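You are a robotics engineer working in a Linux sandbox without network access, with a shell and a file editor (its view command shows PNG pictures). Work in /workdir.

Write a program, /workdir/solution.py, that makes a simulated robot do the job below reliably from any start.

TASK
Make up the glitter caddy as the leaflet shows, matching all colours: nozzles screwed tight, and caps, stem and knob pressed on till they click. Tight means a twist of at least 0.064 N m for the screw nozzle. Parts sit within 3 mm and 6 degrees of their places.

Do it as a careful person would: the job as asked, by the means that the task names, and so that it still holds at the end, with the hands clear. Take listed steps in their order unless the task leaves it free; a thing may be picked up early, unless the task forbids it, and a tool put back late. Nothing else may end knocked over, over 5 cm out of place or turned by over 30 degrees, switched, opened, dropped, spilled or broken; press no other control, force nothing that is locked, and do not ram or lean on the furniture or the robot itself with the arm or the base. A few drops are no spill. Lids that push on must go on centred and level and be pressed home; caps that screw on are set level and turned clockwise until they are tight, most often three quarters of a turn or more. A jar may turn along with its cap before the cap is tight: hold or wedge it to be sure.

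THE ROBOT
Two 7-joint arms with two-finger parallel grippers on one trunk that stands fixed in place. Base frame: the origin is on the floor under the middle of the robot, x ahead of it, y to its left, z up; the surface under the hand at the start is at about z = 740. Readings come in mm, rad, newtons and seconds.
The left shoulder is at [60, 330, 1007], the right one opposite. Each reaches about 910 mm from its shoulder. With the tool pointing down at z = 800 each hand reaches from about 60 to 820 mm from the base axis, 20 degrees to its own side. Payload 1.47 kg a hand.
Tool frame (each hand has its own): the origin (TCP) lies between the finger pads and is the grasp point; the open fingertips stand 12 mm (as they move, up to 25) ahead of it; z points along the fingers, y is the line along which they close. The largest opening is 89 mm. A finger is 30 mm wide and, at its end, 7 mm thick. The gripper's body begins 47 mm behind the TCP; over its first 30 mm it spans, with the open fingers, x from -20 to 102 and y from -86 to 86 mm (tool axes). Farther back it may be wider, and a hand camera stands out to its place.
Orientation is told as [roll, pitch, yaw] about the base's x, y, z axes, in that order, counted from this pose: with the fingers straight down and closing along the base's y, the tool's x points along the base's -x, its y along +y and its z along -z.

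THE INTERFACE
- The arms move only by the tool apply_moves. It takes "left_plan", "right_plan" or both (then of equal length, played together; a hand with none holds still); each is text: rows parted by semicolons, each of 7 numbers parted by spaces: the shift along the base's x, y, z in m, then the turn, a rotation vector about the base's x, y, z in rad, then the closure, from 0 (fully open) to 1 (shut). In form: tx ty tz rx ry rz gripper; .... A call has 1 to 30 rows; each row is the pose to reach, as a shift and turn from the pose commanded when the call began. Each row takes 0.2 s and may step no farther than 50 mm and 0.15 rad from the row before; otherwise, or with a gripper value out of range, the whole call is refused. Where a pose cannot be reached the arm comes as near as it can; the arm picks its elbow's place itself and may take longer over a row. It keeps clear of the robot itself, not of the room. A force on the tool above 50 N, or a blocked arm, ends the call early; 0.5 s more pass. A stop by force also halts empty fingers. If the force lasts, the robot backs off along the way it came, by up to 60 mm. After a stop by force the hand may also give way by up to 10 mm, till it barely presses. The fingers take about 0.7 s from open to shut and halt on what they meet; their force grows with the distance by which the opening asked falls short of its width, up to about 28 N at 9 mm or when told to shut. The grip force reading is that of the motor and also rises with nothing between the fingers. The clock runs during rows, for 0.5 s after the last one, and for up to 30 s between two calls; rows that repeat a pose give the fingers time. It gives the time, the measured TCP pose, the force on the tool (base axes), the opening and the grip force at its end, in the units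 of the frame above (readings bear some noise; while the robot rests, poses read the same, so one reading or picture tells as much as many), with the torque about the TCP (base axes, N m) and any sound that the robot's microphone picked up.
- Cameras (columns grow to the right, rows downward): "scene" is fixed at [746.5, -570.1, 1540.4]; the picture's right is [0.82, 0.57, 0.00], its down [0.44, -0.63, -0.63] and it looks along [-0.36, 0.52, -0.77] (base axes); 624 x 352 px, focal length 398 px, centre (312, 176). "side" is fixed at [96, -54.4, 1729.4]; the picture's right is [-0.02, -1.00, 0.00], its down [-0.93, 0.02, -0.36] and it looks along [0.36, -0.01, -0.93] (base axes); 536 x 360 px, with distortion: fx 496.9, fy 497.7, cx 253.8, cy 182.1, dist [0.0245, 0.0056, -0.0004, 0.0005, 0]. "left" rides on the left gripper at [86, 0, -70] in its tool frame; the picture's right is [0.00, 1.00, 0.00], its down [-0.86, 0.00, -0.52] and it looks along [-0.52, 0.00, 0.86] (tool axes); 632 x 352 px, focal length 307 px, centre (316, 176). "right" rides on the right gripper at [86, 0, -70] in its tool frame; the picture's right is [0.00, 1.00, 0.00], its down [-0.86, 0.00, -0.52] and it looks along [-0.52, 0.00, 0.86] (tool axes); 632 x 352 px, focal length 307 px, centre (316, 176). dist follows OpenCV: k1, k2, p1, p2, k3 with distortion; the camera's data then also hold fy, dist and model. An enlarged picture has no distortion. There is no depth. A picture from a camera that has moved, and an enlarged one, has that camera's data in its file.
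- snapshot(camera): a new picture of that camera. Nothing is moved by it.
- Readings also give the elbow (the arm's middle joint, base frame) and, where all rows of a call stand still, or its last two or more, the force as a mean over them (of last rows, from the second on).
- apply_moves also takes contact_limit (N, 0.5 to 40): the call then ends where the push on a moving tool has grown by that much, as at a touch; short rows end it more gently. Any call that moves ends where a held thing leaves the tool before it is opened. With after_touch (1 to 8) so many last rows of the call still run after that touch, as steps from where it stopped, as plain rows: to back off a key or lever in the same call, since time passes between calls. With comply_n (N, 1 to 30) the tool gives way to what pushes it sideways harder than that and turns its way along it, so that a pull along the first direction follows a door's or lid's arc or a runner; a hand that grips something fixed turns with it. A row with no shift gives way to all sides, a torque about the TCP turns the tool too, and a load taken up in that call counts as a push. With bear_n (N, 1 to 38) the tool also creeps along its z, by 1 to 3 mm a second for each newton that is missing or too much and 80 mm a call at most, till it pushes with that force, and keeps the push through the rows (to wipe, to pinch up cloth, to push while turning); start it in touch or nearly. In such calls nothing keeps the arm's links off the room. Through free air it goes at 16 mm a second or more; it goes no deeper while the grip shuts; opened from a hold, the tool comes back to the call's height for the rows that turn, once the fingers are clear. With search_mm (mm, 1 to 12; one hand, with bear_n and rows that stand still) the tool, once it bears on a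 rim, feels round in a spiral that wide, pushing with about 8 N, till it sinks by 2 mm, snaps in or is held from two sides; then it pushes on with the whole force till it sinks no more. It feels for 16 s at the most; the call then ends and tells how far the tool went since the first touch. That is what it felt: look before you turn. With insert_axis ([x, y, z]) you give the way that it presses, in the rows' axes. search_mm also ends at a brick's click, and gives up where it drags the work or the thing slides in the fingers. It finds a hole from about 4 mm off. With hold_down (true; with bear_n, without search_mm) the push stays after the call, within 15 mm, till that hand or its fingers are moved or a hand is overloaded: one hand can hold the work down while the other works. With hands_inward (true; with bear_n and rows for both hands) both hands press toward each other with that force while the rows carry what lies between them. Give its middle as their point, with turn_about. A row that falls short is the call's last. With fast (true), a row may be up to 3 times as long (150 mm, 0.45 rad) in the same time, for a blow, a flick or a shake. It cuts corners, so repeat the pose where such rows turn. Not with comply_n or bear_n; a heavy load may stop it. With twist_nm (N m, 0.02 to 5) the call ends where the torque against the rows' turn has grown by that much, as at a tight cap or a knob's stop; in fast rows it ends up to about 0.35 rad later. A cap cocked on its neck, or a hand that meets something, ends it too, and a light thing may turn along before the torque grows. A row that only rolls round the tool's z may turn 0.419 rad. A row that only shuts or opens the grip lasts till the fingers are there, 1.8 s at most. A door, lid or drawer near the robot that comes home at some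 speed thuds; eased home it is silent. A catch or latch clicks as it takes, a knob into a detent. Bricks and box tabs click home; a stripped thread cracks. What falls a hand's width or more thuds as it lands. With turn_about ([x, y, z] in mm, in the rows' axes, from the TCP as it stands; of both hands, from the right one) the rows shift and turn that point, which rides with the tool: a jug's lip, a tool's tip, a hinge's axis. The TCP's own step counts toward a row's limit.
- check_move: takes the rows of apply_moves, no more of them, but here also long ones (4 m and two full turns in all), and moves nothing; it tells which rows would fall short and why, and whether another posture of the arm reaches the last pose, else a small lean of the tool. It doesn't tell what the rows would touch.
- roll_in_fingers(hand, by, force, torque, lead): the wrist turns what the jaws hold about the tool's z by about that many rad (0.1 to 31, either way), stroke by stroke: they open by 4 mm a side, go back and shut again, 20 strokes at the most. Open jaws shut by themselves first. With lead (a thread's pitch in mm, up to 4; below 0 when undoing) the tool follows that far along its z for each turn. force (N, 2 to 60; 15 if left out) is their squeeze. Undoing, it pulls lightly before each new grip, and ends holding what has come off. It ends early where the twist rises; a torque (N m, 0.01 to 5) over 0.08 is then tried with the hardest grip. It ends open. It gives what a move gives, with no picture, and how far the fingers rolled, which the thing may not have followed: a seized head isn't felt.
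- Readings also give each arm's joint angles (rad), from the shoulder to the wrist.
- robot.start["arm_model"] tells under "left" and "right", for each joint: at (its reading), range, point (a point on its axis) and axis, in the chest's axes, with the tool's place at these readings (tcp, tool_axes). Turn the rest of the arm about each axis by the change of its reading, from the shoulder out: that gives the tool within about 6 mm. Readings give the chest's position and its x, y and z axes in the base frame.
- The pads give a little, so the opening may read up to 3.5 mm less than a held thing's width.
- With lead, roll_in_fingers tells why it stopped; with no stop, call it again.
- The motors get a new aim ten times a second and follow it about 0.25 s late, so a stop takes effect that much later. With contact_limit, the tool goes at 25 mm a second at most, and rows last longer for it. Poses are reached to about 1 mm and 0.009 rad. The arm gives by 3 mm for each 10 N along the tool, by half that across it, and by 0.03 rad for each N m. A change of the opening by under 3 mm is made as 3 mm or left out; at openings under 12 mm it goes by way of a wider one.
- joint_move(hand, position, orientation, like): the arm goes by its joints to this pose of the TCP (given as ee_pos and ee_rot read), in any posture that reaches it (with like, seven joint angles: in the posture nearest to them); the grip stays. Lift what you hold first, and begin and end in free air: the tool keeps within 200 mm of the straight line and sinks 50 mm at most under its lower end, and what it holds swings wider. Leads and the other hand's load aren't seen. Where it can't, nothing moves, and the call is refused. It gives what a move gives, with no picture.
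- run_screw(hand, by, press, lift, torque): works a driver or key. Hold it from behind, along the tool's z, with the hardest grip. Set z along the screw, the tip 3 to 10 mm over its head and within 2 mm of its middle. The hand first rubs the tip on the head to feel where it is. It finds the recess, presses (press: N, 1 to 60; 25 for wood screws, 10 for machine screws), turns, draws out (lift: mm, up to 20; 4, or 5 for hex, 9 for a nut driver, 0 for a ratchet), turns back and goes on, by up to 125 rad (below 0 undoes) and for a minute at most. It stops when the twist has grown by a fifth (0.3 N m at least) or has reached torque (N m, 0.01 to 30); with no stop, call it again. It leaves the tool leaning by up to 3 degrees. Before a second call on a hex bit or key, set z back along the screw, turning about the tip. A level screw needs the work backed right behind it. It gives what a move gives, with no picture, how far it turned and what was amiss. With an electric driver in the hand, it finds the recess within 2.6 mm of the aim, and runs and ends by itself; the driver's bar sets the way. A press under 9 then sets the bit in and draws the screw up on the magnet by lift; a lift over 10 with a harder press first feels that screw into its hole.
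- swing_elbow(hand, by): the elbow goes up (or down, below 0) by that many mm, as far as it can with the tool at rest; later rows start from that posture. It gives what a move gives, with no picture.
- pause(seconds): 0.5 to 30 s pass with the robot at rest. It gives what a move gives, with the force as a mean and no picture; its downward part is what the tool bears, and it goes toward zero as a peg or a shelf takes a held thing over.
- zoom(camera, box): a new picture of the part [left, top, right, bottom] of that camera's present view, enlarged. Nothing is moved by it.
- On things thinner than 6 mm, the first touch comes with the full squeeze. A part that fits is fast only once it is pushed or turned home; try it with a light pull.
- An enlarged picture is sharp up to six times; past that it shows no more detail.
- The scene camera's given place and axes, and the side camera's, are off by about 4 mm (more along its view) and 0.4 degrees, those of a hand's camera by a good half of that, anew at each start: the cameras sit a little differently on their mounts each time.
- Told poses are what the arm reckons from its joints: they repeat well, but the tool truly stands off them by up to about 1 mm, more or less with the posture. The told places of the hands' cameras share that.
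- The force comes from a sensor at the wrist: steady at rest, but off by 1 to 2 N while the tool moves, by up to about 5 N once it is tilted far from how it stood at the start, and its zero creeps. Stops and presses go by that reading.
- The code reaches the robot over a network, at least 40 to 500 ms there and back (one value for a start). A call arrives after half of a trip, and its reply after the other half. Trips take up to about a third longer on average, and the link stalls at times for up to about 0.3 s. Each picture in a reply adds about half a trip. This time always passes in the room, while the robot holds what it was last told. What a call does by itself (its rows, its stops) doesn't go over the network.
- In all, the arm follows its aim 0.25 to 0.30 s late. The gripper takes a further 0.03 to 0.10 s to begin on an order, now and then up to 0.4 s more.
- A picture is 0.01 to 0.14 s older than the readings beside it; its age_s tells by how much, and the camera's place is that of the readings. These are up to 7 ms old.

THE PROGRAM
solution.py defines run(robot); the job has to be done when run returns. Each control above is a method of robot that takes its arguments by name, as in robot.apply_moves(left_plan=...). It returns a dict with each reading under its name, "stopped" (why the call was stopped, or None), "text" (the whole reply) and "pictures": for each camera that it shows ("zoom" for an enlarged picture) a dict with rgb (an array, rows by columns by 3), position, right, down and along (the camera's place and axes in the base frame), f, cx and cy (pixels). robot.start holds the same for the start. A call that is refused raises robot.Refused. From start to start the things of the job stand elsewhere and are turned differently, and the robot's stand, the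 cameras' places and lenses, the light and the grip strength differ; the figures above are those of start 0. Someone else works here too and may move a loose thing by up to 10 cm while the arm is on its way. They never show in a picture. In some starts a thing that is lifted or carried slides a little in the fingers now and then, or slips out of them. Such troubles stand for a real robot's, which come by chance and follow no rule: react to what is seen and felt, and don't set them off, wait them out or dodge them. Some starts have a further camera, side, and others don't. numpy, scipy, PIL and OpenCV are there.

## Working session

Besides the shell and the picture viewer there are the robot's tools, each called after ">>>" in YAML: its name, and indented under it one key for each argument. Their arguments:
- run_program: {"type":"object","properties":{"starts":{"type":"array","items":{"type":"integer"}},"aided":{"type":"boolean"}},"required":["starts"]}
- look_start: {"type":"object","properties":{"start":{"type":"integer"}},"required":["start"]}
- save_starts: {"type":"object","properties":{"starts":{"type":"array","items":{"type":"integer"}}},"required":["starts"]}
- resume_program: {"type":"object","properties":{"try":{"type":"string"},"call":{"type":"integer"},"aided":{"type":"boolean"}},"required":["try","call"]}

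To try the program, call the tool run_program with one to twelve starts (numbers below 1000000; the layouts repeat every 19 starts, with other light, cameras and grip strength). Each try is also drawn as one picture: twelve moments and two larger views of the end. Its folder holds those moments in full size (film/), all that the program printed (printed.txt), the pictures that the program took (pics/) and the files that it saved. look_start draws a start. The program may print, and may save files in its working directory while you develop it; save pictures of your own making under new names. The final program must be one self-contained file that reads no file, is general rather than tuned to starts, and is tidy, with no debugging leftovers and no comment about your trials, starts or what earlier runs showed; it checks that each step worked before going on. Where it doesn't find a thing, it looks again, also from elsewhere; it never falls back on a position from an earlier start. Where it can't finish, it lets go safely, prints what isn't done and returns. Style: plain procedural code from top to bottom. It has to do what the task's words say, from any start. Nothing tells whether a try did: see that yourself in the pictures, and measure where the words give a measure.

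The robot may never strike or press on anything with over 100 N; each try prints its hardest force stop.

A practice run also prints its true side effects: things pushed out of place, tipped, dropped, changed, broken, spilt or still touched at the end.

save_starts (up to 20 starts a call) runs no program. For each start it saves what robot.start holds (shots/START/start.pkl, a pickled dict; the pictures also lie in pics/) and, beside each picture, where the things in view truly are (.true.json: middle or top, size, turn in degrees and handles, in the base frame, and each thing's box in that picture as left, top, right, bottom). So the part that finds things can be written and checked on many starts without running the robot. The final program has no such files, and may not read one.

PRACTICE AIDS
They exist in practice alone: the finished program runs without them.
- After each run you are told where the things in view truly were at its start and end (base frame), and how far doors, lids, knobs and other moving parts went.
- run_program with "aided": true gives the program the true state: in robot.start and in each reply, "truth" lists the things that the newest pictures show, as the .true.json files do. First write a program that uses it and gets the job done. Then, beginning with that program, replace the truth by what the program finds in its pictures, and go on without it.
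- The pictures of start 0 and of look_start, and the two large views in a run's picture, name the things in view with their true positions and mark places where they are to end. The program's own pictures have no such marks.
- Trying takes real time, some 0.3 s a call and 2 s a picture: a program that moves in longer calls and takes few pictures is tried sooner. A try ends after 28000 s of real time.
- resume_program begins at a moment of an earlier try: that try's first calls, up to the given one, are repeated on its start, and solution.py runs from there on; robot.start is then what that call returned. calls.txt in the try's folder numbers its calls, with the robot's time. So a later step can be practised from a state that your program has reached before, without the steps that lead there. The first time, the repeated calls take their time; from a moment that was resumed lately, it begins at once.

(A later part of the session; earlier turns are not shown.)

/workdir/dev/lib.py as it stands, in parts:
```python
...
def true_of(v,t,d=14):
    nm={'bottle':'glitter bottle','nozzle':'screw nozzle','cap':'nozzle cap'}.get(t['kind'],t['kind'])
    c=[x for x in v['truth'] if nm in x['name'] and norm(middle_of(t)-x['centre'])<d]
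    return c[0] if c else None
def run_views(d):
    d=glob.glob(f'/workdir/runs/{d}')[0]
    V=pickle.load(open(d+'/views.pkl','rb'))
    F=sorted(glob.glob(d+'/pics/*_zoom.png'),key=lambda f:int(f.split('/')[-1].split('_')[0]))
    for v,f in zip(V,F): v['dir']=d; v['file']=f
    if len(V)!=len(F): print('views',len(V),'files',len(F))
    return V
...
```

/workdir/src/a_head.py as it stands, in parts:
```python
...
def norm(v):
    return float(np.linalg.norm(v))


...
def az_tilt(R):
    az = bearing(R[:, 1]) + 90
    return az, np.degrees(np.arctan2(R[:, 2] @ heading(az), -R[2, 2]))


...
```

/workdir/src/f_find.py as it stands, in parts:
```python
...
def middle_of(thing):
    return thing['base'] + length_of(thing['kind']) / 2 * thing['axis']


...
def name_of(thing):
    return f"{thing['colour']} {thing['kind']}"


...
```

```bash
cd /workdir; cat src/j_hand.py src/k_join.py src/l_run.py; cat dev/trace.py dev/inhand.py dev/build.py dev/lib.py
```

```text
# ---------------------------------------------------------------- picking up and putting down

def height(hand):
    return pose(hand)[0][2]


def feel_down(hand, z, step, limit=3.):
    """Go down to a height; whether something was met on the way."""
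    return bool(nudge(hand, UP * (z - height(hand)), step, contact_limit=limit))


def holds(hand, width):
    return -2 < reading(hand, 'width') - width < 3.8


def let_go(hand, rise=40.):
    set_fingers(hand, reading(hand, 'width') + SPARE)
    W['held'][hand] = None
    nudge(hand, rise * UP, 15)


def still_there(view, thing):
    """Whether a picture shows a part just where it is thought to be."""
    if thing['kind'] == 'stem' and standing(thing):
        return True
    view = at_scale(close_up(view, thing), middle_of(thing), 2)
    seen = evidence(view, thing)[..., 0] > 0

    def overlap(xy):
        return (silhouette(view, dict(thing, base=thing['base'] + [*xy, 0]), None) * seen).sum()

    in_sight = (silhouette(view, thing, None) * free_pixels(view)).sum()
    return overlap([0, 0]) >= max(.12 * in_sight, .7 * climb(overlap, [0, 0], 2 * np.eye(2), 0)[1])


def pick_up(hand, thing, p, R):
    width, balls = in_hand(thing, p, R)['width'], balls_of(thing['kind'], thing['base'], thing['axis'])
    hover = p + UP * max((balls[:, 2] + balls[:, 3]).max() + 8 - hand_corners(p, R, width)[:, 2].min(), 25)
    travel(hand, hover, R, width + SPARE, 2)
    seen_again = any(name_of(t) == name_of(thing) and norm(t['base'] - thing['base']) < 2 for t in W['unseen'])
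    if not seen_again and not still_there(picture_of(hand, middle_of(thing), .7 * ZOOM[thing['kind']]), thing):
        W['unseen'].append(thing)
        raise Trouble(f'the {name_of(thing)} has moved')
    home_in(hand, hover, R)
    feel_down(hand, p[2], 3)
    if height(hand) > p[2] + 3:
        raise Trouble(f'something is in the way of the {name_of(thing)}')
    set_fingers(hand, 0)
    if not holds(hand, width):
        let_go(hand)
        W['doubts'].append(thing)
        raise Trouble(f'the fingers missed the {name_of(thing)}')
    W['held'][hand] = in_hand(thing, *pose(hand))
    forget(thing)
    if nudge(hand, 25 * UP, 9) or not holds(hand, width):
        remember(thing)
        raise Trouble(f'the {name_of(thing)} did not come along')


def put_down(hand):
    p, R, part = staging(hand)
    travel(hand, p + 18 * UP, R, settle=1)
    feel_down(hand, p[2] - 6, 2, 2)
    let_go(hand)
    remember({key: part[key] for key in ('kind', 'colour', 'base', 'axis')})


def fetch(kind, colour):
    """Pick a part up so that it can be set upright, laying it down again first if need be. Gives the hand."""
    for tries in range(4):
        thing = locate(kind, colour)
        level = levelled(thing)
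        if level:
            remember(level)
            thing = level
        plan = level and cheapest(grips(thing, True), fitters(thing))
        if plan and (plan[0] < 2.5 + tries + W['mishaps'] or standing(thing)):
            check_caddy(plan[1])
            pick_up(plan[1], thing, *plan[2:])
            return plan[1]
        plan = cheapest(grips(thing, False))
        if not plan:
            raise Trouble(f'the {colour} {kind} cannot be reached')
        pick_up(plan[1], thing, *plan[2:])
        put_down(plan[1])
    raise Trouble(f'the {colour} {kind} will not lie well')
# ---------------------------------------------------------------- putting together

def spiral(step, rings):
    """Points of a hexagonal grid round nought, the nearest first."""
    points = [step * (i * heading(0) + j * heading(60)) for i in range(-rings, rings + 1) for j in range(-rings, rings + 1)
              if abs(i + j) <= rings]
    return sorted(points, key=lambda point: (round(norm(point), 1), bearing(point)))


def set_on(hand):
    """Lower the held part onto its place; where it lands on a rim, lift it and try next to that."""
    held = W['held'][hand]
    kind, colour = held['kind'], held['colour']
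    base = seat(kind, colour) + PROUD[kind] * UP
    plan = cheapest(placings(held, base), [hand])
    if not plan:
        raise Trouble(f'there is no room to fit the {name_of(held)}')
    p, R = plan[2:]
    travel(hand, p + UP * (ENTRY[kind] + 16), R, settle=2)
    for offset in spiral(*SEARCH[kind]):
        home_in(hand, p + offset + UP * (ENTRY[kind] + 7), R)
        met = feel_down(hand, p[2] - 9, 1.5)
        if met and height(hand) > p[2] + 3:
            met = feel_down(hand, p[2] - 9, 1, 4)
        if not holds(hand, held['width']) or not met:
            raise Trouble(f'the {name_of(held)} met nothing at its place')
        if height(hand) < p[2] + max(ENTRY[kind] / 2, 5) or kind == 'nozzle':    # a nozzle would lift its bottle
            W['fitted'][kind, colour] = dict(kind=kind, colour=colour, base=base, axis=UP)
            return
        nudge(hand, UP * (p[2] + ENTRY[kind] + 8 - height(hand)))
    raise Trouble(f'the {name_of(held)} does not go on')


def downward(hand):
    """The way to push straight down: under load the arm gives outward."""
    return -UP - .35 * heading(outward(hand, pose(hand)[0]))


def push_home(hand):
    """Push down, harder and harder, till a click is heard; then ease off. Whether it clicked."""
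    way, clicks, gone = downward(hand), W['clicks'], 0
    while W['clicks'] == clicks and gone < 32 and reading(hand, 'contact_force')[2] < 45.5:
        step = 2.5 if reading(hand, 'contact_force')[2] < 36 else 1
        gone += step
        if nudge(hand, way * step):
            return W['clicks'] > clicks
    nudge(hand, -way * gone)
    return W['clicks'] > clicks


def touching(kind, colour):
    """Where the TCP is when the shut fingers touch the top of a part that is at home."""
    return seat(kind, colour) + UP * (length_of(kind) + fingertip(0))


def feel_top(hand, kind, colour, R):
    """How far a part stands above its place, felt with the shut fingers."""
    follow(hand, [(touching(kind, colour) + UP * (PROUD[kind] + 12), R)], 0, 0)
    if not feel_down(hand, touching(kind, colour)[2] - 5, 1.5):
        del W['fitted'][kind, colour]
        raise Trouble(f'the {colour} {kind} is not on its place')
    return height(hand) - touching(kind, colour)[2]


def press_on(kind, colour):
    """Press on a part's top with the shut fingers till it clicks."""
    p, balls = touching(kind, colour), obstacles([t for t in W['fitted'].values() if t['colour'] == colour or colour not in CUPS])
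    plan = cheapest([(max(8 - clearance(p, frame(az), 0, balls), 0), p, frame(az)) for az in ALL_ROUND])
    if not plan:
        raise Trouble(f'the {colour} {kind} cannot be pressed')
    _, hand, _, R = plan
    check_caddy(hand)
    travel(hand, touching(kind, colour) + 30 * UP, R, 0)
    feel_top(hand, kind, colour, R)
    clicked = push_home(hand)
    nudge(hand, 30 * UP)
    if not clicked:
        raise Trouble(f'the {colour} {kind} did not click')


def roll_rows(angle, shift, opening):
    """Rows that roll the upright tool clockwise."""
    count = int(abs(angle) / .41) + 1
    return [(shift, -UP * angle * k / count, opening) for k in range(1, count + 1)]


def stroke(hand, p, R):
    """Turn the gripped nozzle as far as the wrist goes, pushing lightly; then go back and grip anew. Gives the turn."""
    push, drift, angle, wide = 6 * downward(hand), p - pose(hand)[0], STROKE, WIDTH['nozzle'] + 10
    ease, back = -push - PITCH * angle * UP, drift - push
    if play(hand, [(push, STILL, 0)] + roll_rows(angle, push, 0), twist_nm=.1):
        angle = np.radians((az_tilt(R)[0] - az_tilt(pose(hand)[1])[0] + 30) % 360 - 30)
        ease, back = STILL, p - pose(hand)[0]
    play(hand, [(ease, STILL, 0), (ease, STILL, wide), (back, STILL, wide)] + roll_rows(-angle, back, wide) + [(back, UP * angle, 0)])
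    return angle


def lean(hand, shift, push=BEAR):
    """Tip the gripped bottle about its foot."""
    play(hand, [(shift * k, np.cross(UP, shift) * k / 87, 0) for k in (.5, 1, 1)], bear_n=push)
    return shift


def tighten(hand, inward, force):
    """Wedge the bottle in its cup by leaning it, and turn the nozzle in small steps. Gives the twist reached."""
    def twist():
        return -reading(hand, 'ft_torque') @ pose(hand)[1][:, 2]

    def missing():
        return (reading(hand, 'contact_force') - idle_force + force * inward) * [1, 1, 0]

    idle_force, idle_twist, most = reading(hand, 'contact_force'), twist(), 0
    set_fingers(hand, 0)
    play(hand, [(STILL, STILL, 0)] * 3, bear_n=BEAR)
    leant = lean(hand, 10 * inward - 1.5 * heading(outward(hand, pose(hand)[0])))
    for count, angle in enumerate([.12] * 3 + [.08] * 8):
        for _ in range(3 if count else 9):
            if norm(missing()) > (3.5 if count else 1.8) and norm(leant) < 25:
                leant = leant + lean(hand, unit(missing()) * min(.35 * norm(missing()), 2.5))
        play(hand, [(STILL, pose(hand)[1][:, 2] * angle * k, 0) for k in (.3, .7, 1)], bear_n=BEAR)
        most = max(most, twist() - idle_twist)
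        if most > TIGHT:
            break
    lean(hand, -leant, 3)
    set_fingers(hand, WIDTH['nozzle'] + SPARE)
    return most


def screw_tight(colour):
    """Run a nozzle down its thread. The bottle turns along before it is tight, so the last turn is made with it wedged."""
    plan = cheapest([(0, seat('nozzle', colour) + GRIP_UP, frame(outward(hand, cup(colour)))) for hand in HANDS])
    if not plan:
        raise Trouble(f'the {colour} nozzle cannot be reached')
    hand, nozzle, wide = plan[1], W['fitted']['nozzle', colour], WIDTH['nozzle'] + SPARE
    check_caddy(hand)
    p, R = seat('nozzle', colour) + GRIP_UP, frame(outward(hand, cup(colour)) + 142)

    def come_down():
        follow(hand, [(p + 45 * UP, R)], 1, wide)
        if feel_down(hand, p[2], 3):
            raise Trouble(f'something is in the way of the {colour} nozzle')
        home_in(hand, p, R)

    travel(hand, p + 50 * UP, R, wide)
    for attempt in range(4):
        come_down()
        set_fingers(hand, 0)
        to_turn = (nozzle['base'][2] - SEAT_Z['nozzle']) / PITCH + 3
        for _ in range(int(to_turn / STROKE) + 3):
            if to_turn > 0 and holds(hand, WIDTH['nozzle']):
                to_turn -= stroke(hand, p, R)
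        set_fingers(hand, wide)
        nudge(hand, 45 * UP, 15)
        proud = feel_top(hand, 'nozzle', colour, R)
        nozzle['base'][2] = SEAT_Z['nozzle'] + max(proud, 0)
        if proud > 7:
            raise Trouble(f'the {colour} nozzle sits askew')
        if proud < 2:
            come_down()
            twist = tighten(hand, unit((np.r_[W['caddy'][:2], 0] - p) * [1, 1, 0]), 8 + attempt)
            nudge(hand, 45 * UP, 15)
            if twist > TIGHT - .03 * attempt:
                return
    raise Trouble(f'the {colour} nozzle does not get tight')
# ---------------------------------------------------------------- the job

def free_hands():
    """After a mishap: rise, and put down whatever is still held."""
    for hand in HANDS:
        held = W['held'][hand]
        if not W['parked'][hand]:
            if held and reading(hand, 'width') < WIDTH[held['kind']] / 2:
                W['held'][hand] = held = None
            if not held and W['opening'][hand] < 1 and reading(hand, 'width') > 3:
                set_fingers(hand, reading(hand, 'width') + SPARE)
            nudge(hand, 35 * UP, 12)
            if held:
                put_down(hand)


def fit(kind, colour):
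    """One step of the leaflet, taken up again from where it stands after any mishap."""
    for attempt in range(8):
        try:
            W['mishaps'] = attempt
            if attempt:
                free_hands()
            if (kind, colour) not in W['fitted']:
                hand = fetch(kind, colour)
                W['clicks'] = 0
                set_on(hand)
                if kind in ('stem', 'knob') and not W['clicks']:
                    push_home(hand)
                let_go(hand, 55)
            if kind == 'nozzle':
                screw_tight(colour)
            elif kind != 'bottle' and not W['clicks']:
                press_on(kind, colour)
            W['fitted'][kind, colour]['base'] = seat(kind, colour)
            return
        except Trouble as trouble:
            print(f'{trouble}; trying again')
    raise Lost(f'the {colour} {kind} could not be fitted')


def run(robot):
    begin(robot)
    to_do = list(PARTS)
    try:
        get_bearings()
        survey()
        while to_do:
            fit(*to_do[0])
            to_do.pop(0)
    except (Trouble, Lost) as trouble:
        print(f'giving up: {trouble}')
    try:
        free_hands()
        for hand in HANDS:
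            park(hand)
    except Trouble as trouble:
        print(f'the hands could not be parked: {trouble}')
    print('not done: ' + ', '.join(f'{colour} {kind}' for kind, colour in to_do) if to_do else 'the caddy is made up')
import pickle, functools, traceback, time
np.set_printoptions(precision=1, suppress=True, linewidth=250)
_T = dict(calls=0, depth=0, out=open('trace.txt', 'w'), views=[], ctx=[])
def note(*a):
    _T['out'].write(f"{W['now']['time_s']:7.1f} #{_T['calls']:<4d} " + ' ' * _T['depth'] + ' '.join(map(str, a)) + '\n'); _T['out'].flush()
def _short(x):
    if isinstance(x, dict) and 'kind' in x:
        return f"<{name_of(x)} {middle_of(x)} az{bearing(x['axis']):.0f} el{np.degrees(np.arcsin(np.clip(x['axis'][2], -1, 1))):.0f}>"
    if isinstance(x, dict) or callable(x): return '.'
    if isinstance(x, np.ndarray) and x.shape == (3, 3): return 'R(%.0f,%.0f,%.0f)' % (*az_tilt(x), np.degrees(np.arcsin(x[2, 1])))
    if isinstance(x, (list, tuple)): return '(' + ','.join(map(_short, x[:5])) + ')'
    if isinstance(x, float): return '%.2f' % x
    return str(x)
def _near(P, d=16):
    return [(t['name'].split()[-1], t['centre'], t['yaw'], t['tilt']) for t in W['now'].get('truth') or [] if norm(np.array(t['centre']) - P) < d]
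def _wrap(name, enter=True):
    f = globals()[name]
    @functools.wraps(f)
    def g(*a, **k):
        if enter: note(name, *map(_short, a))
        _T['depth'] += 1; _T['ctx'].append(name)
        try: r = f(*a, **k)
        except (Trouble, Lost) as e:
            if not getattr(e, 'seen', 0): note('!!', name, e); e.seen = 1
            raise
        finally: _T['depth'] -= 1; _T['ctx'].pop()
        if r is not None or not enter: note('=', name, _short(r), _near(middle_of(r)) if isinstance(r, dict) and 'kind' in r else '')
        if name == 'check_caddy': note('  caddy', W['caddy'], _near(np.r_[W['caddy'][:2], 762]))
        if name == 'survey': note('  things', *map(_short, W['things']))
        return r
    globals()[name] = g
for _n in 'fit survey pick_up put_down set_on push_home press_on screw_tight free_hands calibrate check_caddy find_caddy'.split(): _wrap(_n)
for _n in 'inspect still_there stroke tighten feel_top'.split(): _wrap(_n, False)
_call = call
def call(control, **k):
    _T['calls'] += 1
    r = _call(control, **k)
    if control == 'apply_moves':
        h = 'left' if 'left_plan' in k else 'right'; o = {a: b for a, b in k.items() if not a.endswith('_plan')}
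        last = k[h + '_plan'].split(';')[-1].split()
        if o or r['stopped'] or r.get('heard') or 'push_home' in _T['ctx'] or not any(map(float, last[:6])):
            note('  .', h[0], ' '.join(f'{a[:5]}={_short(b)}' for a, b in o.items() if a != 'turn_about'), pose(h)[0], 'F', reading(h, 'contact_force'), 'Tz%.3f' % (reading(h, 'ft_torque') @ pose(h)[1][:, 2]), 'w', r[h + '_width'], 'STOP ' + r['stopped'][:90] if r['stopped'] else '', r.get('heard') or '')
    elif r.get('heard') or r['stopped']: note('  .', control, r['stopped'], r.get('heard'))
    return r
_picture_of = picture_of
def picture_of(hand, point, zoom):
    v = _picture_of(hand, point, zoom)
    _T['views'].append(dict({a: b for a, b in v.items() if a != 'rgb'}, call=_T['calls'], ctx=tuple(_T['ctx']), truth=W['now'].get('truth'), point=point, held=W['held'][hand], state=pickle.dumps({k: W[k] for k in ('things', 'fitted', 'caddy', 'block', 'mat', 'board', 'tint') if k in W})))
    return v
_fit = fit
def fit(kind, colour):
    pickle.dump({k: v for k, v in W.items() if k not in ('robot', 'now')}, open(f"W_{_T['calls']:04d}_{colour}_{kind}.pkl", 'wb'))
    need = dict(nozzle=('bottle', colour), cap=('nozzle', colour), knob=('stem', 'wood')).get(kind)
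    if need and need not in W['fitted']: return
    try: return _fit(kind, colour)
    except Lost as e: print('LOST', e); free_hands()
    finally: pickle.dump(_T['views'], open('views.pkl', 'wb'))
_run = run
def run(robot):
    try: _run(robot)
    except Exception: traceback.print_exc()
    pickle.dump(_T['views'], open('views.pkl', 'wb'))
    print('t', W['now']['time_s'], 'calls', _T['calls'], 'cpu %.0f' % time.process_time())
_travel = travel
def travel(hand, p, R, opening=None, settle=0):
    if W['held'][hand] and _T['ctx'][-1:] == ['set_on']: _peek(hand)
    _travel(hand, p, R, opening, settle)
    if W['held'][hand] and _T['ctx'][-1:] == ['set_on']: _peek(hand)
def _peek(hand):
    p, R = pose(hand); h = W['held'][hand]; P = p + R @ middle_of(h)
    picture_of(hand, P, dict(bottle=1.5, stem=1.2).get(h['kind'], 3)); note('  held', P, _near(P))
import glob,sys
parts=[open(f).read().strip('\n') for f in sorted(glob.glob('/workdir/src/*.py'))+sys.argv[1:]]
open('/workdir/solution.py','w').write('\n\n\n'.join(parts)+'\n')
import glob,sys,pickle,json,numpy as np
sys.path.insert(0,'/workdir'); from mont import mont
np.set_printoptions(precision=2,suppress=True,linewidth=220)
for f in sorted(glob.glob('/workdir/src/*.py')): exec(compile(open(f).read(),f,'exec'))
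def start_of(s): return pickle.load(open(f'/workdir/shots/{s}/start.pkl','rb'))
def truth_of(s):
    out={}
    for f in glob.glob(f'/workdir/shots/{s}/pics/*.true.json'):
        for t in json.load(open(f))['things']: out[(t['name'],tuple(t['centre']))]=t
    return list(out.values())
class Fake:
    Refused=RuntimeError
    def __init__(s,st): s.start=st
def data(s):
    f=sorted(glob.glob(f'/workdir/runs/*_start{s}/log.pkl'))[-1]; D=pickle.load(open(f,'rb')); begin(Fake(D['start'])); W['mat']=D['mat']; W['wall']=D['mat'][1]-681; W['board']=D['board']; [v.setdefault('load',[]) for v in D['log']]; return D
SETS=[19,20,21,22,23,24,25,26,27,28,29,31,33,34,35,36,37]
KIND={'glitter bottle':'bottle','screw nozzle':'nozzle','nozzle cap':'cap'}
def prepared(s):
    D=data(s); M=pickle.load(open('/workdir/dev/mounts.pkl','rb'))
    for h in HANDS:
        V=[v for v in D['log'] if v['name']=='cal' and v['hand']==h]
        if len(V)>1: hues(V[1])
    for h in HANDS:
        V=[v for v in D['log'] if v['name']=='cal' and v['hand']==h]
        if (s,h) not in M and len(V)>0:
            V=V+[v for v in D['log'][4:5] if v['hand']==h]; M[s,h]=solve_mount([(v,*fit_caddy(v)) for v in V])[0]
    D['log']=[corrected(v,M.get((s,v['hand']),np.zeros(7))) for v in D['log']]
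    W['caddy']=fit_caddy([v for v in D['log'] if v['name']=='cal'][0])[0]
    return D
def outline(im,v,t,col=(0,255,0),k=1):
    vv=dict(v,f=v['f']*k,centre=(v['centre']+.5)*k-.5,rgb=im)
    m=(silhouette(vv,t,None)>.5).astype(np.uint8); c,_=cv2.findContours(m,cv2.RETR_EXTERNAL,cv2.CHAIN_APPROX_NONE); cv2.drawContours(im,c,-1,col,1)
    u=project(vv,middle_of(t))
    if abs(u).max()<3000: cv2.putText(im,t['colour'][:2]+t['kind'][0].upper(),(int(u[0]+12*k),int(u[1]-12*k)),0,.45,(255,0,0),1)
CSETS=[38,39,40,44,45,49,51,53,55,56]
def close(s):
    D=pickle.load(open(sorted(glob.glob(f'/workdir/runs/*_start{s}/close.pkl'))[-1],'rb')); begin(Fake(D['start'])); W.update(D['W']); return D
def true_of(v,t,d=14):
    nm={'bottle':'glitter bottle','nozzle':'screw nozzle','cap':'nozzle cap'}.get(t['kind'],t['kind'])
    c=[x for x in v['truth'] if nm in x['name'] and norm(middle_of(t)-x['centre'])<d]
    return c[0] if c else None
def run_views(d):
    d=glob.glob(f'/workdir/runs/{d}')[0]
    V=pickle.load(open(d+'/views.pkl','rb'))
    F=sorted(glob.glob(d+'/pics/*_zoom.png'),key=lambda f:int(f.split('/')[-1].split('_')[0]))
    for v,f in zip(V,F): v['dir']=d; v['file']=f
    if len(V)!=len(F): print('views',len(V),'files',len(F))
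    return V
def with_rgb(v):
    return dict(v,rgb=cv2.imread(v['file'])[...,::-1].copy())
def restore(v):
    f=sorted(glob.glob(v['dir']+'/W_*.pkl'))
    f=[g for g in f if int(g.split('W_')[-1][:4])<=v['call']][-1:] or f[:1]
    W.clear(); W.update(pickle.load(open(f[0],'rb'))); W.update(pickle.loads(v['state']))

def show(ims,cols,name='m',scale=1,labels=None):
    mont([i[...,::-1] for i in ims],cols,f'/tmp/{name}.png',scale,labels or ['']*len(ims))
def fake_now(v):
    p,R=v['tool']; e=Rotation.from_matrix(R*[-1,1,-1]).as_euler('xyz'); h=v['hand']; o=HANDS[h=='left']
    W['now']={h+'_ee_pos':p,h+'_ee_rot':e,o+'_ee_pos':berth(o),o+'_ee_rot':[0,0,0],h+'_width':v['opening']}
    W['held']={h:v['held'],o:None}; W['parked']={h:False,o:True}; W['opening']={h:0 if v['held'] else v['opening'],o:30}
```

```bash
cd /workdir; ls runs | tail -14; grep -n "fit stem" -A75 runs/031_start68/trace.txt | cut -c1-230 | head -150
```

```text
029_start0
030_start0
031_start64
031_start65
031_start66
031_start67
031_start68
031_start69
031_start70
031_start71
031_start72
031_start73
031_start74
031_start75
1030: 3317.8 #1735 fit stem wood
1031- 3322.2 #1739  = inspect <wood stem [446.3 233.7 810.5] az0 el90> []
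1032- 3322.2 #1739  check_caddy left
1033- 3324.9 #1741    caddy [596.6 186.6 327.2] [('caddy', [597.0, 186.0, 762.0], -93.0, 0)]
1034- 3324.9 #1741  pick_up left <wood stem [446.3 233.7 810.5] az0 el90> [446.3 233.7 854.1] R(270,0,0)
1035- 3330.4 #1745   = still_there True 
1036- 3335.1 #1746     . l conta=3.00 [446.  234.1 853.6] F [ 0.9  0.5 -0.9] Tz-0.020 w 26.9  
1037- 3336.5 #1747     . l  [446.2 234.1 854.1] F [ 1.   0.5 -0.7] Tz-0.020 w 16.1  
1038- 3338.0 #1748  set_on left
1039- 3338.0 #1749     held [446.3 233.5 836.5] []
1040- 3343.6 #1753     held [596.3 187.  852. ] []
1041- 3350.8 #1756     . l conta=3.00 [597.1 186.3 863.3] F [ 0.5  0.3 -0.9] Tz-0.010 w 16.1 STOP stopped in row 17 (left hand): the force on the tool changed by as much as was asked; the  
1042- 3350.8 #1756  push_home left
1043- 3351.8 #1757     . l  [596.7 186.4 863.2] F [0.5 0.5 1.9] Tz-0.010 w 16.1  
1044- 3352.9 #1758     . l  [596.7 186.3 863.1] F [-0.4  0.5  5.9] Tz-0.010 w 16.1  
1045- 3353.9 #1759     . l  [596.7 186.4 863.1] F [-0.6  0.4  8.8] Tz-0.011 w 16.1  
1046- 3354.9 #1760     . l  [596.3 186.5 863. ] F [-0.2 -0.1 13.1] Tz-0.021 w 16.1  
1047- 3356.0 #1761     . l  [596.4 186.5 862.9] F [-0.8  0.2 15.7] Tz-0.021 w 16.1  
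1048- 3357.0 #1762     . l  [596.  185.9 862. ] F [ 0.7 -0.5 17. ] Tz-0.011 w 16.1  snap
1049- 3358.0 #1763     . l  [596.7 185.8 861.9] F [ 1.  -1.2 -2.7] Tz-0.020 w 16.1  
1050- 3358.0 #1763  = push_home True 
1051- 3359.2 #1764    . l  [597.2 186.5 863.5] F [ 0.7  0.3 -1.1] Tz-0.020 w 26.5  
1052- 3360.9 #1765 fit knob pink
1053- 3373.7 #1774  = inspect <pink knob [379.1  27.1 750. ] az0 el90> []
1054- 3373.7 #1774  check_caddy left
1055- 3380.5 #1778    caddy [596.7 185.9 327.3] [('caddy', [597.0, 186.0, 762.0], -93.0, 0)]
1056- 3380.5 #1778  pick_up left <pink knob [379.1  27.1 750. ] az0 el90> [379.1  27.1 772.3] R(240,0,0)
1057- 3386.8 #1782   = still_there True 
1058- 3391.5 #1784     . l conta=3.00 [379.   27.4 772.3] F [ 0.7  0.2 -0.9] Tz-0.020 w 40.5  
1059- 3392.7 #1785     . l  [378.5  27.2 774.6] F [-2.7  2.5  4.3] Tz-0.010 w 29.9  
1060- 3394.1 #1786  set_on left
1061- 3394.1 #1787     held [378.5  27.3 773.6] []
1062- 3399.2 #1791     held [595.5 184.  906.8] []
1063- 3405.1 #1794     . l conta=3.00 [596.9 185.4 909. ] F [ 0.3  0.2 -0.8] Tz-0.030 w 29.9 STOP stopped in row 11 (left hand): the force on the tool changed by as much as was asked; the  
1064- 3406.9 #1795     . l conta=4 [596.9 185.4 909. ] F [ 0.4  0.  -0.7] Tz-0.030 w 29.9 STOP stopped in row 5 (left hand): the force on the tool changed by as much as was asked; the c 
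1065- 3406.9 #1795  push_home left
1066- 3407.9 #1796     . l  [595.8 185.4 908.9] F [0.9 0.3 1.5] Tz-0.020 w 29.9  
1067- 3408.9 #1797     . l  [595.9 185.3 908.9] F [0.4 0.3 5.6] Tz-0.020 w 29.9  
1068- 3409.9 #1798     . l  [595.9 185.2 908.8] F [-0.2  0.9  8.7] Tz-0.020 w 29.9  
1069- 3411.0 #1799     . l  [595.2 183.6 906.5] F [ 0.5 -1.3  8.9] Tz-0.031 w 29.7  
1070- 3412.0 #1800     . l  [595.1 183.  905.7] F [ 0.2 -2.7 11. ] Tz-0.031 w 29.2  
1071- 3413.1 #1801     . l  [593.6 182.5 902.2] F [ 0.7 -2.6 10.2] Tz-0.012 w 29.2  
1072- 3414.1 #1802     . l  [592.9 182.1 899.8] F [ 2.3 -4.1  8.6] Tz0.018 w 29.2  
1073- 3415.2 #1803     . l  [593.  181.8 898.8] F [ 1.4 -4.8 10.5] Tz0.007 w 29.2  
1074- 3416.2 #1804     . l  [592.9 181.7 898.8] F [ 1.7 -4.2 13.4] Tz-0.033 w 29.2  
1075- 3417.2 #1805     . l  [592.8 181.7 898.6] F [ 1.1 -4.3 16.2] Tz0.006 w 29.2  
1076- 3418.2 #1806     . l  [592.7 181.7 898.4] F [ 1.8 -4.2 19.8] Tz0.003 w 29.2  
1077- 3419.3 #1807     . l  [592.4 181.9 895.7] F [ 2.4 -3.9 19. ] Tz-0.017 w 29.2  
1078- 3420.3 #1808     . l  [592.3 182.  895. ] F [ 3.9 -4.3 20.5] Tz0.001 w 29.2  
1079- 3421.3 #1809     . l  [596.8 184.8 909.2] F [ 0.9  0.1 -1.3] Tz-0.010 w 29.2  
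1080- 3421.3 #1809  = push_home False 
1081- 3422.6 #1810    . l  [596.8 184.9 908.8] F [ 0.8  0.5 -1.1] Tz-0.020 w 40.0  
1082- 3424.2 #1811  press_on knob pink
1083- 3424.2 #1811   check_caddy left
1084- 3426.3 #1813     caddy [596.5 186.4 327.2] [('caddy', [597.0, 186.0, 762.0], -93.0, 0)]
1085- 3434.8 #1817      . l conta=3.00 [597.  186.1 909.5] F [ 0.4  0.3 -0.9] Tz-0.030 w 0.0  
1086- 3434.8 #1817    !! feel_top the pink knob is not on its place
1087- 3434.8 #1817  free_hands
1088- 3436.2 #1818  survey
1089- 3436.2 #1818   check_caddy left
1090- 3438.2 #1820     caddy [596.8 186.5 327.1] [('caddy', [597.0, 186.0, 762.0], -93.0, 0)]
1091- 3483.4 #1849    things
1092- 3483.4 #1849  survey
1093- 3483.4 #1849   check_caddy right
1094- 3488.9 #1852     caddy [596.7 185.1 327.1] [('caddy', [597.0, 186.0, 762.0], -93.0, 0)]
1095- 3531.3 #1878    things
1096- 3531.3 #1878  survey
1097- 3531.3 #1878   check_caddy right
1098- 3539.1 #1882     caddy [596.7 185.2 327.1] [('caddy', [597.0, 186.0, 762.0], -93.0, 0)]
1099- 3576.1 #1906    things
1100- 3576.1 #1906  survey
1101- 3576.1 #1906   check_caddy right
1102- 3580.2 #1909     caddy [596.5 185.4 327.1] [('caddy', [597.0, 186.0, 762.0], -93.0, 0)]
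1103- 3609.1 #1931    things
1104- 3609.1 #1931  !! fit the pink knob is not to be found
1105- 3609.1 #1931 free_hands
```

```bash
cd /workdir; cat dev/t28.py dev/t29.py; python dev/t29.py 68:1769,1774,1782,1787,1791,1813 2>&1 | tail
```

```text
from lib import *
V=run_views(sys.argv[1]); a,b=int(sys.argv[2]),int(sys.argv[3]); ctx=sys.argv[4] if len(sys.argv)>4 else ''
V=[with_rgb(v) for v in V if a<=v['call']<=b and (not ctx or v['ctx'][-1] in ctx)]
show([v['rgb'] for v in V],3,scale=float(sys.argv[5]) if len(sys.argv)>5 else .7,labels=['%d %s %s'%(v['call'],v['hand'][0],v['ctx'][-1]) for v in V])
from lib import *
# args: run call,call ... ; draws all known things
ims=[];lab=[]
for a in sys.argv[1:]:
    r,cs=a.split(':'); V=run_views('*'+r if r.startswith('_') else r if '_' in r else '031_start'+r)
    for c in cs.split(','):
        v=[v for v in V if v['call']<=int(c)][-1]; restore(v); v=with_rgb(v); im=v['rgb'].copy()
        for t in W['things']: outline(im,v,t)
        ims.append(im); lab.append('%s #%d %s'%(r,v['call'],v['ctx'][-1]))
show(ims,3,scale=.7,labels=lab)
```

View /tmp/m.png

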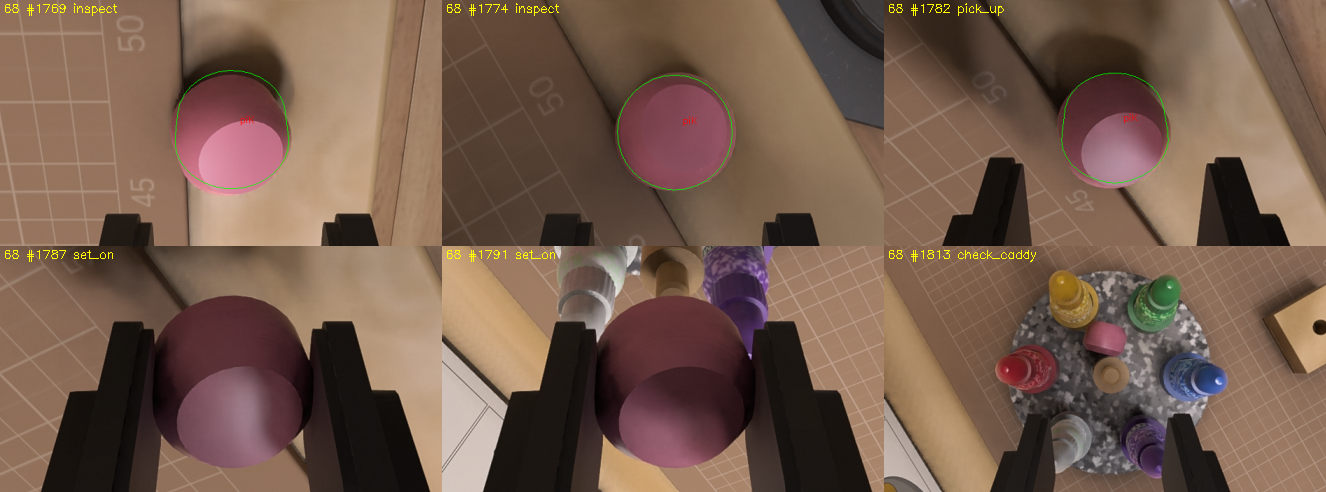

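```bash
cd /workdir; cat > dev/t30.py <<'E'
from lib import *
import re
for s in range(64,76):
    L=open(f'/workdir/runs/031_start{s}/trace.txt').read().split('\n')
    cur='';out=[]
    for i,l in enumerate(L):
        m=re.search(r'#\d+\s+fit (\w+) (\w+)',l)
        if m: cur=m.group(2)[:2]+m.group(1)[0].upper()
        if ' set_on ' in l and '!!' not in l:
            hs=[];n=0;end=''
            for k in L[i+1:i+60]:
                if ' held ' in k:
                    P=np.array(re.search(r'held \[(.*?)\]',k).group(1).split(),float)
                    t=re.findall(r"\('(\w+)', \[(.*?)\], (.*?), (.*?)\)",k)
                    t=[x for x in t if x[0][0].upper()==cur[2]]
                    hs.append((np.array(t[0][1].split(','),float)-P,t[0][3]) if t else None)
                elif 'conta=3' in k: n+=1
                elif '!!' in k: end=k.split('!!')[1][:50]; break
                elif re.search('fit |push_home|press_on|screw_tight',k): break
            h=hs[-1] if len(hs)>1 else None
            out.append(f"{cur}:{'-' if h is None else '%.1f/%.0f/%s'%(norm(h[0][:2]),h[0][2],h[1])}{'*%d'%n if n>1 else ''}{' !'+end if end else ''}")
    print(s,'  '.join(out))
E
python dev/t30.py; grep -n "50\.\|above\|force on the tool r" runs/031_start69/trace.txt | grep STOP | grep -v "as much as" | cut -c1-220 | head
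```

```text
64 grB:0.9/-2/0  yeB:0.3/0/0  reB:1.0/-1/1  whB:1.0/-0/0  puB:0.8/-3/0  blB:0.2/-1/0  grN:0.9/-0/4  yeN:1.0/-1/0  reN:0.1/-1/0  whN:-  puN:0.2/0/1  blN:0.8/-2/1  grC:0.7/2/1  yeC:0.3/1/1  reC:0.6/1/2  whC:-  puC:-  blC:- ! set_on joint_move was refused: it found no way th  blC:- ! set_on joint_move was refused: it found no way th  blC:- ! set_on joint_move was refused: it found no way th  blC:1.6/-0/0  woS:-*14  piK:-Traceback (most recent call last):
  File "/workdir/dev/t30.py", line 13, in <module>
    P=np.array(re.search(r'held \[(.*?)\]',k).group(1).split(),float)
               ^^^^^^^^^^^^^^^^^^^^^^^^^^^^^^^^^^^^
AttributeError: 'NoneType' object has no attribute 'group'
```

```bash
cd /workdir; sed -i "s/if ' held ' in k:/if ' held [' in k:/" dev/t30.py; sed -i "s/end=k.split('!!')\[1\]\[:50\]/end=k.split('!!')[1][8:32]/" dev/t30.py; python dev/t30.py; grep -n "STOP" runs/031_start*/trace.txt | grep -v "as much as\|against the\|twist" | cut -c1-240 | head -40
```

```text
64 grB:0.9/-2/0  yeB:0.3/0/0  reB:1.0/-1/1  whB:1.0/-0/0  puB:0.8/-3/0  blB:0.2/-1/0  grN:0.9/-0/4  yeN:1.0/-1/0  reN:0.1/-1/0  whN:-  puN:0.2/0/1  blN:0.8/-2/1  grC:0.7/2/1  yeC:0.3/1/1  reC:0.6/1/2  whC:-  puC:-  blC:- !joint_move was refused:   blC:- !joint_move was refused:   blC:- !joint_move was refused:   blC:1.6/-0/0  woS:-*14  piK:-
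65 grB:0.1/0/1  yeB:0.7/0/0  reB:0.6/0/0  whB:- !stopped in row 7 (right   whB:0.4/-0/1  puB:0.6/0/0  blB:0.2/1/0  grN:0.9/1/0  yeN:0.7/1/0  reN:-  reN:0.4/0/0  whN:-  puN:- !the arm fell short  puN:0.9/0/0  blN:0.6/1/2  grC:0.7/1/0  yeC:1.1/2/0  reC:0.6/1/0  puC:-  blC:0.6/1/0  woS:-*22
66 grB:0.3/0/0  yeB:0.4/0/0  reB:0.7/0/1  whB:1.3/0/0  puB:0.3/0/0  blB:0.7/-0/0  grN:0.6/0/0  yeN:0.7/-1/1  reN:0.6/-0/1  whN:-  puN:0.3/-0/3  blN:0.5/0/0  grC:1.1/-0/0  yeC:0.8/1/1  reC:0.5/1/1  whC:-  puC:-  blC:0.2/1/1  woS:-*3  piK:-
67 grB:0.5/-0/1  yeB:0.8/-0/1  reB:0.4/0/1  whB:0.6/0/1  puB:0.3/0/0  blB:0.3/-0/0*2  grN:0.6/-0/0  yeN:0.4/-0/1  reN:0.7/0/1  whN:-  puN:0.6/1/0  blN:0.6/1/1  grC:1.1/1/0  yeC:1.1/1/0  reC:0.5/1/0  whC:-  puC:-  blC:0.5/1/0  woS:-  piK:-*6
68 grB:0.8/-0/0  yeB:0.6/0/1  reB:0.3/0/0  whB:0.2/0/1  puB:0.4/0/0  blB:0.6/0/1  grN:1.4/-0/1  yeN:2.4/0/1  reN:1.4/2/3  whN:-  puN:0.9/3/0  blN:1.8/1/1  grC:1.7/3/0  yeC:1.2/1/0  reC:2.6/2/1  whC:-  puC:-  blC:2.4/1/1  woS:-  piK:-
69 grB:1.2/0/0  yeB:0.8/-1/0  reB:0.7/0/0  whB:0.5/-0/0  puB:0.7/2/1  blB:0.3/-0/0  grN:-  grN:0.2/-0/1  yeN:0.9/1/0  reN:0.2/-1/1  whN:-  puN:- !the arm fell short  puN:0.2/0/1  blN:1.1/1/2  yeC:- !joint_move was refused:   yeC:0.2/1/1  reC:1.1/-0/0  whC:- !the arm fell short  whC:-  puC:-  blC:0.8/1/0  woS:-*2  piK:-
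70 grB:0.8/1/0  yeB:0.5/1/2  reB:0.1/0/0  whB:0.5/0/1  puB:0.1/-0/1  blB:0.4/1/0  grN:0.4/-0/0  yeN:0.6/-1/0  reN:0.6/-1/1  whN:-  puN:- !joint_move was refused:   puN:- !joint_move was refused:   puN:- !joint_move was refused:   puN:- !joint_move was refused:   puN:- !joint_move was refused:   puN:- !joint_move was refused:   puN:0.4/-0/0  blN:0.3/-1/1  grC:0.9/0/0  yeC:0.8/1/1  reC:0.2/-0/1  whC:-  puC:-  blC:0.4/1/0  woS:-  piK:-
71 grB:0.9/-0/1  yeB:0.6/0/0  reB:- !stopped in row 3 (right   reB:0.3/-0/1  whB:1.3/0/0  blB:1.7/-1/1  grN:1.4/1/1  yeN:0.4/-1/0  reN:1.1/0/1 !the red nozzle met nothi  whN:-  blN:1.1/-1/1  grC:0.8/-1/0  yeC:0.8/1/1
72 grB:0.6/0/1  yeB:0.4/-0/0  reB:0.9/-1/0  whB:0.8/0/0  puB:1.0/-0/0  blB:0.6/0/0  grN:- !joint_move was refused:   grN:0.9/-1/1  yeN:- !stopped (right hand): th  yeN:- !joint_move was refused: 
73 grB:0.5/-0/0  yeB:0.9/0/0  reB:0.7/-2/0  whB:1.0/0/1  puB:1.4/-0/0  blB:1.0/-1/0  grN:0.4/-0/0  yeN:- !stopped in row 1 (left h  yeN:0.4/-1/1  reN:1.3/1/0  whN:-  puN:0.5/-0/0  blN:- !joint_move was refused:   blN:0.3/-0/2  grC:1.4/0/0  yeC:1.1/3/0  reC:1.3/-1/0  whC:-  puC:-  blC:1.6/2/1  woS:-*20  piK:-
74 grB:0.8/0/0  yeB:0.2/0/0  reB:0.2/0/0  whB:- !the arm fell short  whB:- !the arm fell short  whB:0.7/0/0  puB:0.6/-0/0  blB:0.7/0/0  grN:0.7/1/0  yeN:0.4/1/0  reN:1.0/0/0  whN:-  puN:0.4/0/0  blN:1.2/0/0  grC:0.2/-2/0  yeC:- !joint_move was refused:   yeC:0.4/0/0  reC:0.3/3/0  whC:-  puC:-  blC:0.9/1/1  woS:-*4  piK:-
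75 grB:1.2/0/0*2  yeB:0.2/0/1*2  reB:1.5/0/0*2  whB:1.8/0/0  puB:0.6/0/1  blB:0.4/0/0  grN:0.2/2/0  yeN:1.3/-0/0  reN:0.5/0/0  whN:-  puN:- !joint_move was refused:   puN:2.9/-1/1  blN:2.3/-2/0  grC:0.8/1/0  yeC:0.9/1/1  reC:1.8/-2/0  whC:-  puC:-  blC:1.3/1/1  woS:-  piK:-*2
runs/031_start65/trace.txt:56:  282.0 #177      . r  [450.6  -7.4 848. ] F [-0.3 -0.1  0.4] Tz-0.010 w 0.0 STOP stopped in row 7 (right hand): the held thing left the tool; the commanded pose is now the 
runs/031_start65/trace.txt:831: 2463.2 #1435     . l  [493.7 184.1 781.1] F [-1.5 -0.2  0.1] Tz-0.019 w 0.0 STOP stopped in row 1 (left hand): the force on the tool passed its limit at 50 N (the readings 
runs/031_start69/trace.txt:124:  612.6 #362      . l  [221.3 -26.3 778.4] F [-0.1 -1.7  6. ] Tz-0.010 w 0.0 STOP stopped in row 1 (left hand): the force on the tool passed its limit at 50 N (the readings 
runs/031_start69/trace.txt:356: 1489.1 #865      . l conta=2 [498.1 172.9 773.1] F [0.  0.9 1.9] Tz-0.026 w 19.2 STOP stopped in row 12 (left hand): the force on the tool passed its limit at 50 N (the reading 
runs/031_start69/trace.txt:357: 1489.8 #866      . l  [498.  172.8 772.2] F [1.  0.9 2.1] Tz-0.028 w 28.0 STOP stopped in row 1 (left hand): the force on the tool passed its limit at 50 N (the readings 
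runs/031_start71/trace.txt:59:  383.3 #195      . r  [515.3  78.4 931.9] F [ 0.2  0.8 -0.3] Tz-0.005 w 0.0 STOP stopped in row 3 (right hand): the held thing left the tool; the commanded pose is now the 
runs/031_start73/trace.txt:186:  686.7 #388      . r conta=2 [ 500.8 -179.2  771.9] F [ 0.1 -1.2  1.8] Tz0.039 w 18.8 STOP stopped in row 12 (right hand): the force on the tool passed its limit at 50 N (the readin 
runs/031_start73/trace.txt:197:  730.7 #417      . l  [ 505.8 -169.7  974.2] F [ 1.8 -0.7 -0.6] Tz0.004 w 0.0 STOP stopped in row 1 (left hand): the held thing left the tool; the commanded pose is now the  thud
runs/031_start73/trace.txt:847: 2607.4 #1414     . l  [261.  275.  795.1] F [ 1.  -0.3 -2.2] Tz-0.002 w 0.0 STOP stopped in row 3 (left hand): the held thing left the tool; the commanded pose is now the  
runs/031_start73/trace.txt:983: 3082.0 #1712     . l  [305.8 331.  782.1] F [ 1.  -0.1 -0.7] Tz0.004 w 0.0 STOP stopped in row 1 (left hand): the force on the tool passed its limit at 50 N (the readings 
runs/031_start75/trace.txt:195:  763.0 #416      . r conta=2 [ 577.9 -208.6  773.6] F [-0.4 -1.2  0.4] Tz-0.011 w 22.4 STOP stopped in row 11 (right hand): the force on the tool passed its limit at 50 N (the readin 
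runs/031_start75/trace.txt:1159: 4537.7 #1798     . r conta=2 [ 579.2 -233.3  773.5] F [0.2 0.4 3.3] Tz0.040 w 19.4 STOP stopped in row 12 (right hand): the force on the tool passed its limit at 50 N (the readin 
runs/031_start75/trace.txt:1160: 4538.5 #1799     . r  [ 579.3 -233.2  773.1] F [-0.2  0.5  1.9] Tz0.040 w 28.5 STOP stopped in row 1 (right hand): the force on the tool passed its limit at 50 N (the reading 
```

```bash
cd /workdir; ls runs/031_start69 | head -8; sed -n '864,868p' runs/031_start69/calls.txt | cut -c1-400; sed -n 348,360p runs/031_start69/trace.txt | cut -c1-250; sed -n 180,190p runs/031_start73/trace.txt | cut -c1-250; tail -5 runs/031_start69/printed.txt | cut -c1-300
```

```text
W_0058_green_bottle.pkl
W_0089_yellow_bottle.pkl
W_0111_red_bottle.pkl
W_0158_white_bottle.pkl
W_0190_purple_bottle.pkl
W_0248_blue_bottle.pkl
W_0348_green_nozzle.pkl
W_0618_yellow_nozzle.pkl
864 1489.1 s apply_moves
865 1489.8 s apply_moves
866 1491.0 s apply_moves
867 1492.3 s apply_moves
868 1494.8 s joint_move
 1451.9 #845    = tighten 0.19 
 1453.2 #846  fit nozzle white
 1463.3 #854   = inspect <white nozzle [444.3 313.6 756.7] az107 el3> []
 1463.3 #854   pick_up left <white nozzle [444.3 313.6 756.7] az107 el3> [446.5 306.4 772.6] R(107,0,0)
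 1466.6 #856    = still_there True 
 1471.3 #859      . l conta=3.00 [445.7 306.2 772.2] F [0.1 0.5 0.5] Tz-0.030 w 30.0  
 1472.3 #860      . l  [445.7 306.2 772.2] F [0.3 0.5 0.5] Tz-0.020 w 19.2  
 1473.5 #861   put_down left
 1489.1 #865      . l conta=2 [498.1 172.9 773.1] F [0.  0.9 1.9] Tz-0.026 w 19.2 STOP stopped in row 12 (left hand): the force on the tool passed its limit at 50 N (the reading 
 1489.8 #866      . l  [498.  172.8 772.2] F [1.  0.9 2.1] Tz-0.028 w 28.0 STOP stopped in row 1 (left hand): the force on the tool passed its limit at 50 N (the readings 
 1500.7 #875   = inspect <white nozzle [499.8 168.3 756.3] az-59 el2> []
 1500.7 #875   check_caddy right
 1510.4 #880     caddy [440.   -9.5 329.9] [('caddy', [440.0, -9.0, 762.0], -90.0, 0)]
  659.0 #374   = inspect <yellow nozzle [ 472.9 -281.1  749.3] az-3 el-7> [('nozzle', [472.0, -280.0, 750.0], -92.0, 90)]
  659.0 #374   pick_up right <yellow nozzle [ 472.9 -281.1  749.8] az-3 el0> [ 465.4 -280.6  766.6] R(-3,0,0)
  668.1 #379    = still_there True 
  673.2 #382      . r conta=3.00 [ 464.9 -280.6  766.6] F [ 0.4 -0.4 -0.2] Tz0.019 w 30.0  
  674.3 #383      . r  [ 464.6 -280.6  766.3] F [ 0.4 -0.5 -0.2] Tz0.019 w 19.1  
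  675.7 #384   put_down right
  686.7 #388      . r conta=2 [ 500.8 -179.2  771.9] F [ 0.1 -1.2  1.8] Tz0.039 w 18.8 STOP stopped in row 12 (right hand): the force on the tool passed its limit at 50 N (the readin 
  687.8 #389      . r  [ 500.5 -178.8  771.4] F [ 0.5 -0.4  0.2] Tz0.019 w 30.0  
  699.7 #398   = inspect <yellow nozzle [ 504.4 -172.7  755.2] az62 el-9> [('nozzle', [504.0, -172.0, 756.0], -30.0, 90)]
  699.7 #398   check_caddy left
  709.6 #403     caddy [445.8  78.5 329.4] [('caddy', [446.0, 79.0, 762.0], -91.0, 0)]
the arm fell short; trying again
joint_move was refused: it found no way there; nothing moved; trying again
the arm fell short; trying again
the caddy is made up
t 3091.2 calls 1799 cpu 209
```

```bash
cd /workdir; cat > dev/t31.py <<'E'
from lib import *
for s in range(64,76):
    V=[v for v in run_views(f'031_start{s}') if v['ctx'][-1]=='set_on' and v['held']]
    out=[]
    for a,b in zip(V,V[1:]):
        if name_of(a['held'])!=name_of(b['held']) or b['call']-a['call']>8 or norm(a['held']['base']-b['held']['base'])>0: continue
        e=[]
        for v in (a,b):
            p,R=v['tool']; h=v['held']; t=dict(h,base=p+R@h['base'],axis=R@h['axis']); T=true_of(v,t)
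            e.append(None if T is None else R.T@(T['centre']-middle_of(t)))
        if e[0] is None or e[1] is None: continue
        if norm(e[1]-e[0])>1.8 or norm(e[1])>2: out.append(f"{name_of(h)} {a['hand'][0]} tilt{az_tilt(a['tool'][1])[1]:.0f}>{az_tilt(R)[1]:.0f} #{b['call']} {e[0].round(1)}{e[1].round(1)}")
    print(s,*out,sep='\n   ')
E
python dev/t31.py
```

```text
64
   purple bottle l tilt0>0 #237 [-0.1  0.2  0.1][ 0.  -0.7  3.1]
   green cap r tilt54>-35 #1131 [-0.9 -0.1 -0.9][-0.7  0.1 -2.1]
65
66
67
68
   yellow nozzle l tilt52>-38 #415 [-0.2  0.1 -0.2][-1.9 -0.2  1.4]
   red nozzle l tilt52>-38 #574 [ 0.1  0.3 -0.4][-2.   1.  -1.1]
   purple nozzle l tilt52>-38 #875 [-0.5  0.2 -0.6][-2.4  0.  -1.5]
   blue nozzle l tilt52>-38 #1196 [0.3 0.2 0.8][-2.   0.9 -0. ]
   green cap l tilt54>-36 #1387 [-1.1  0.2 -0. ][-2.6  1.  -1.3]
   red cap l tilt54>-36 #1525 [-0.7 -1.  -0.2][-3.  -0.2  0.3]
   blue cap l tilt60>-30 #1713 [-0.4 -0.1 -0.2][-2.5  0.2  0.6]
69
70
71
   yellow bottle r tilt55>-35 #141 [0.1 1.1 0.5][-0.1 -0.6 -0.2]
   green nozzle r tilt47>-43 #643 [-1.   0.5 -0.3][-1.  -1.3 -0.5]
   blue nozzle r tilt52>-38 #1272 [0.6 0.9 0.9][ 0.8 -1.1  0.5]
72
73
   red bottle l tilt-0>-0 #141 [ 0.5  0.1 -0.6][ 0.2 -0.7  1.6]
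   yellow cap l tilt60>-30 #1462 [-0.6 -0.1 -0.5][-2.3 -0.7 -2.5]
   blue cap l tilt60>-30 #1764 [-1.6  0.4 -1. ][-1.8 -1.  -0.7]
74
   green cap r tilt54>-36 #1341 [-0.4 -0.4  0.3][ 1.3 -0.2  1.6]
   red cap l tilt54>-36 #1492 [-1.2 -0.  -0.6][-1.2 -0.1 -2.3]
75
   yellow bottle r tilt55>-35 #135 [-0.9 -2.  -0.6][-0.   0.1 -0.2]
   yellow nozzle r tilt52>-38 #449 [-1.3  1.  -1.3][ 1.1  0.6 -0.6]
   purple nozzle r tilt52>-38 #1281 [-0.9 -1.  -1.4][ 2.6 -1.2 -0.9]
   blue nozzle r tilt52>-38 #1831 [-0.1  1.1 -0.7][2.4 1.7 0.5]
   red cap r tilt60>-30 #2358 [ 0.1 -0.7  0.8][ 1.9 -1.2  0.7]
```

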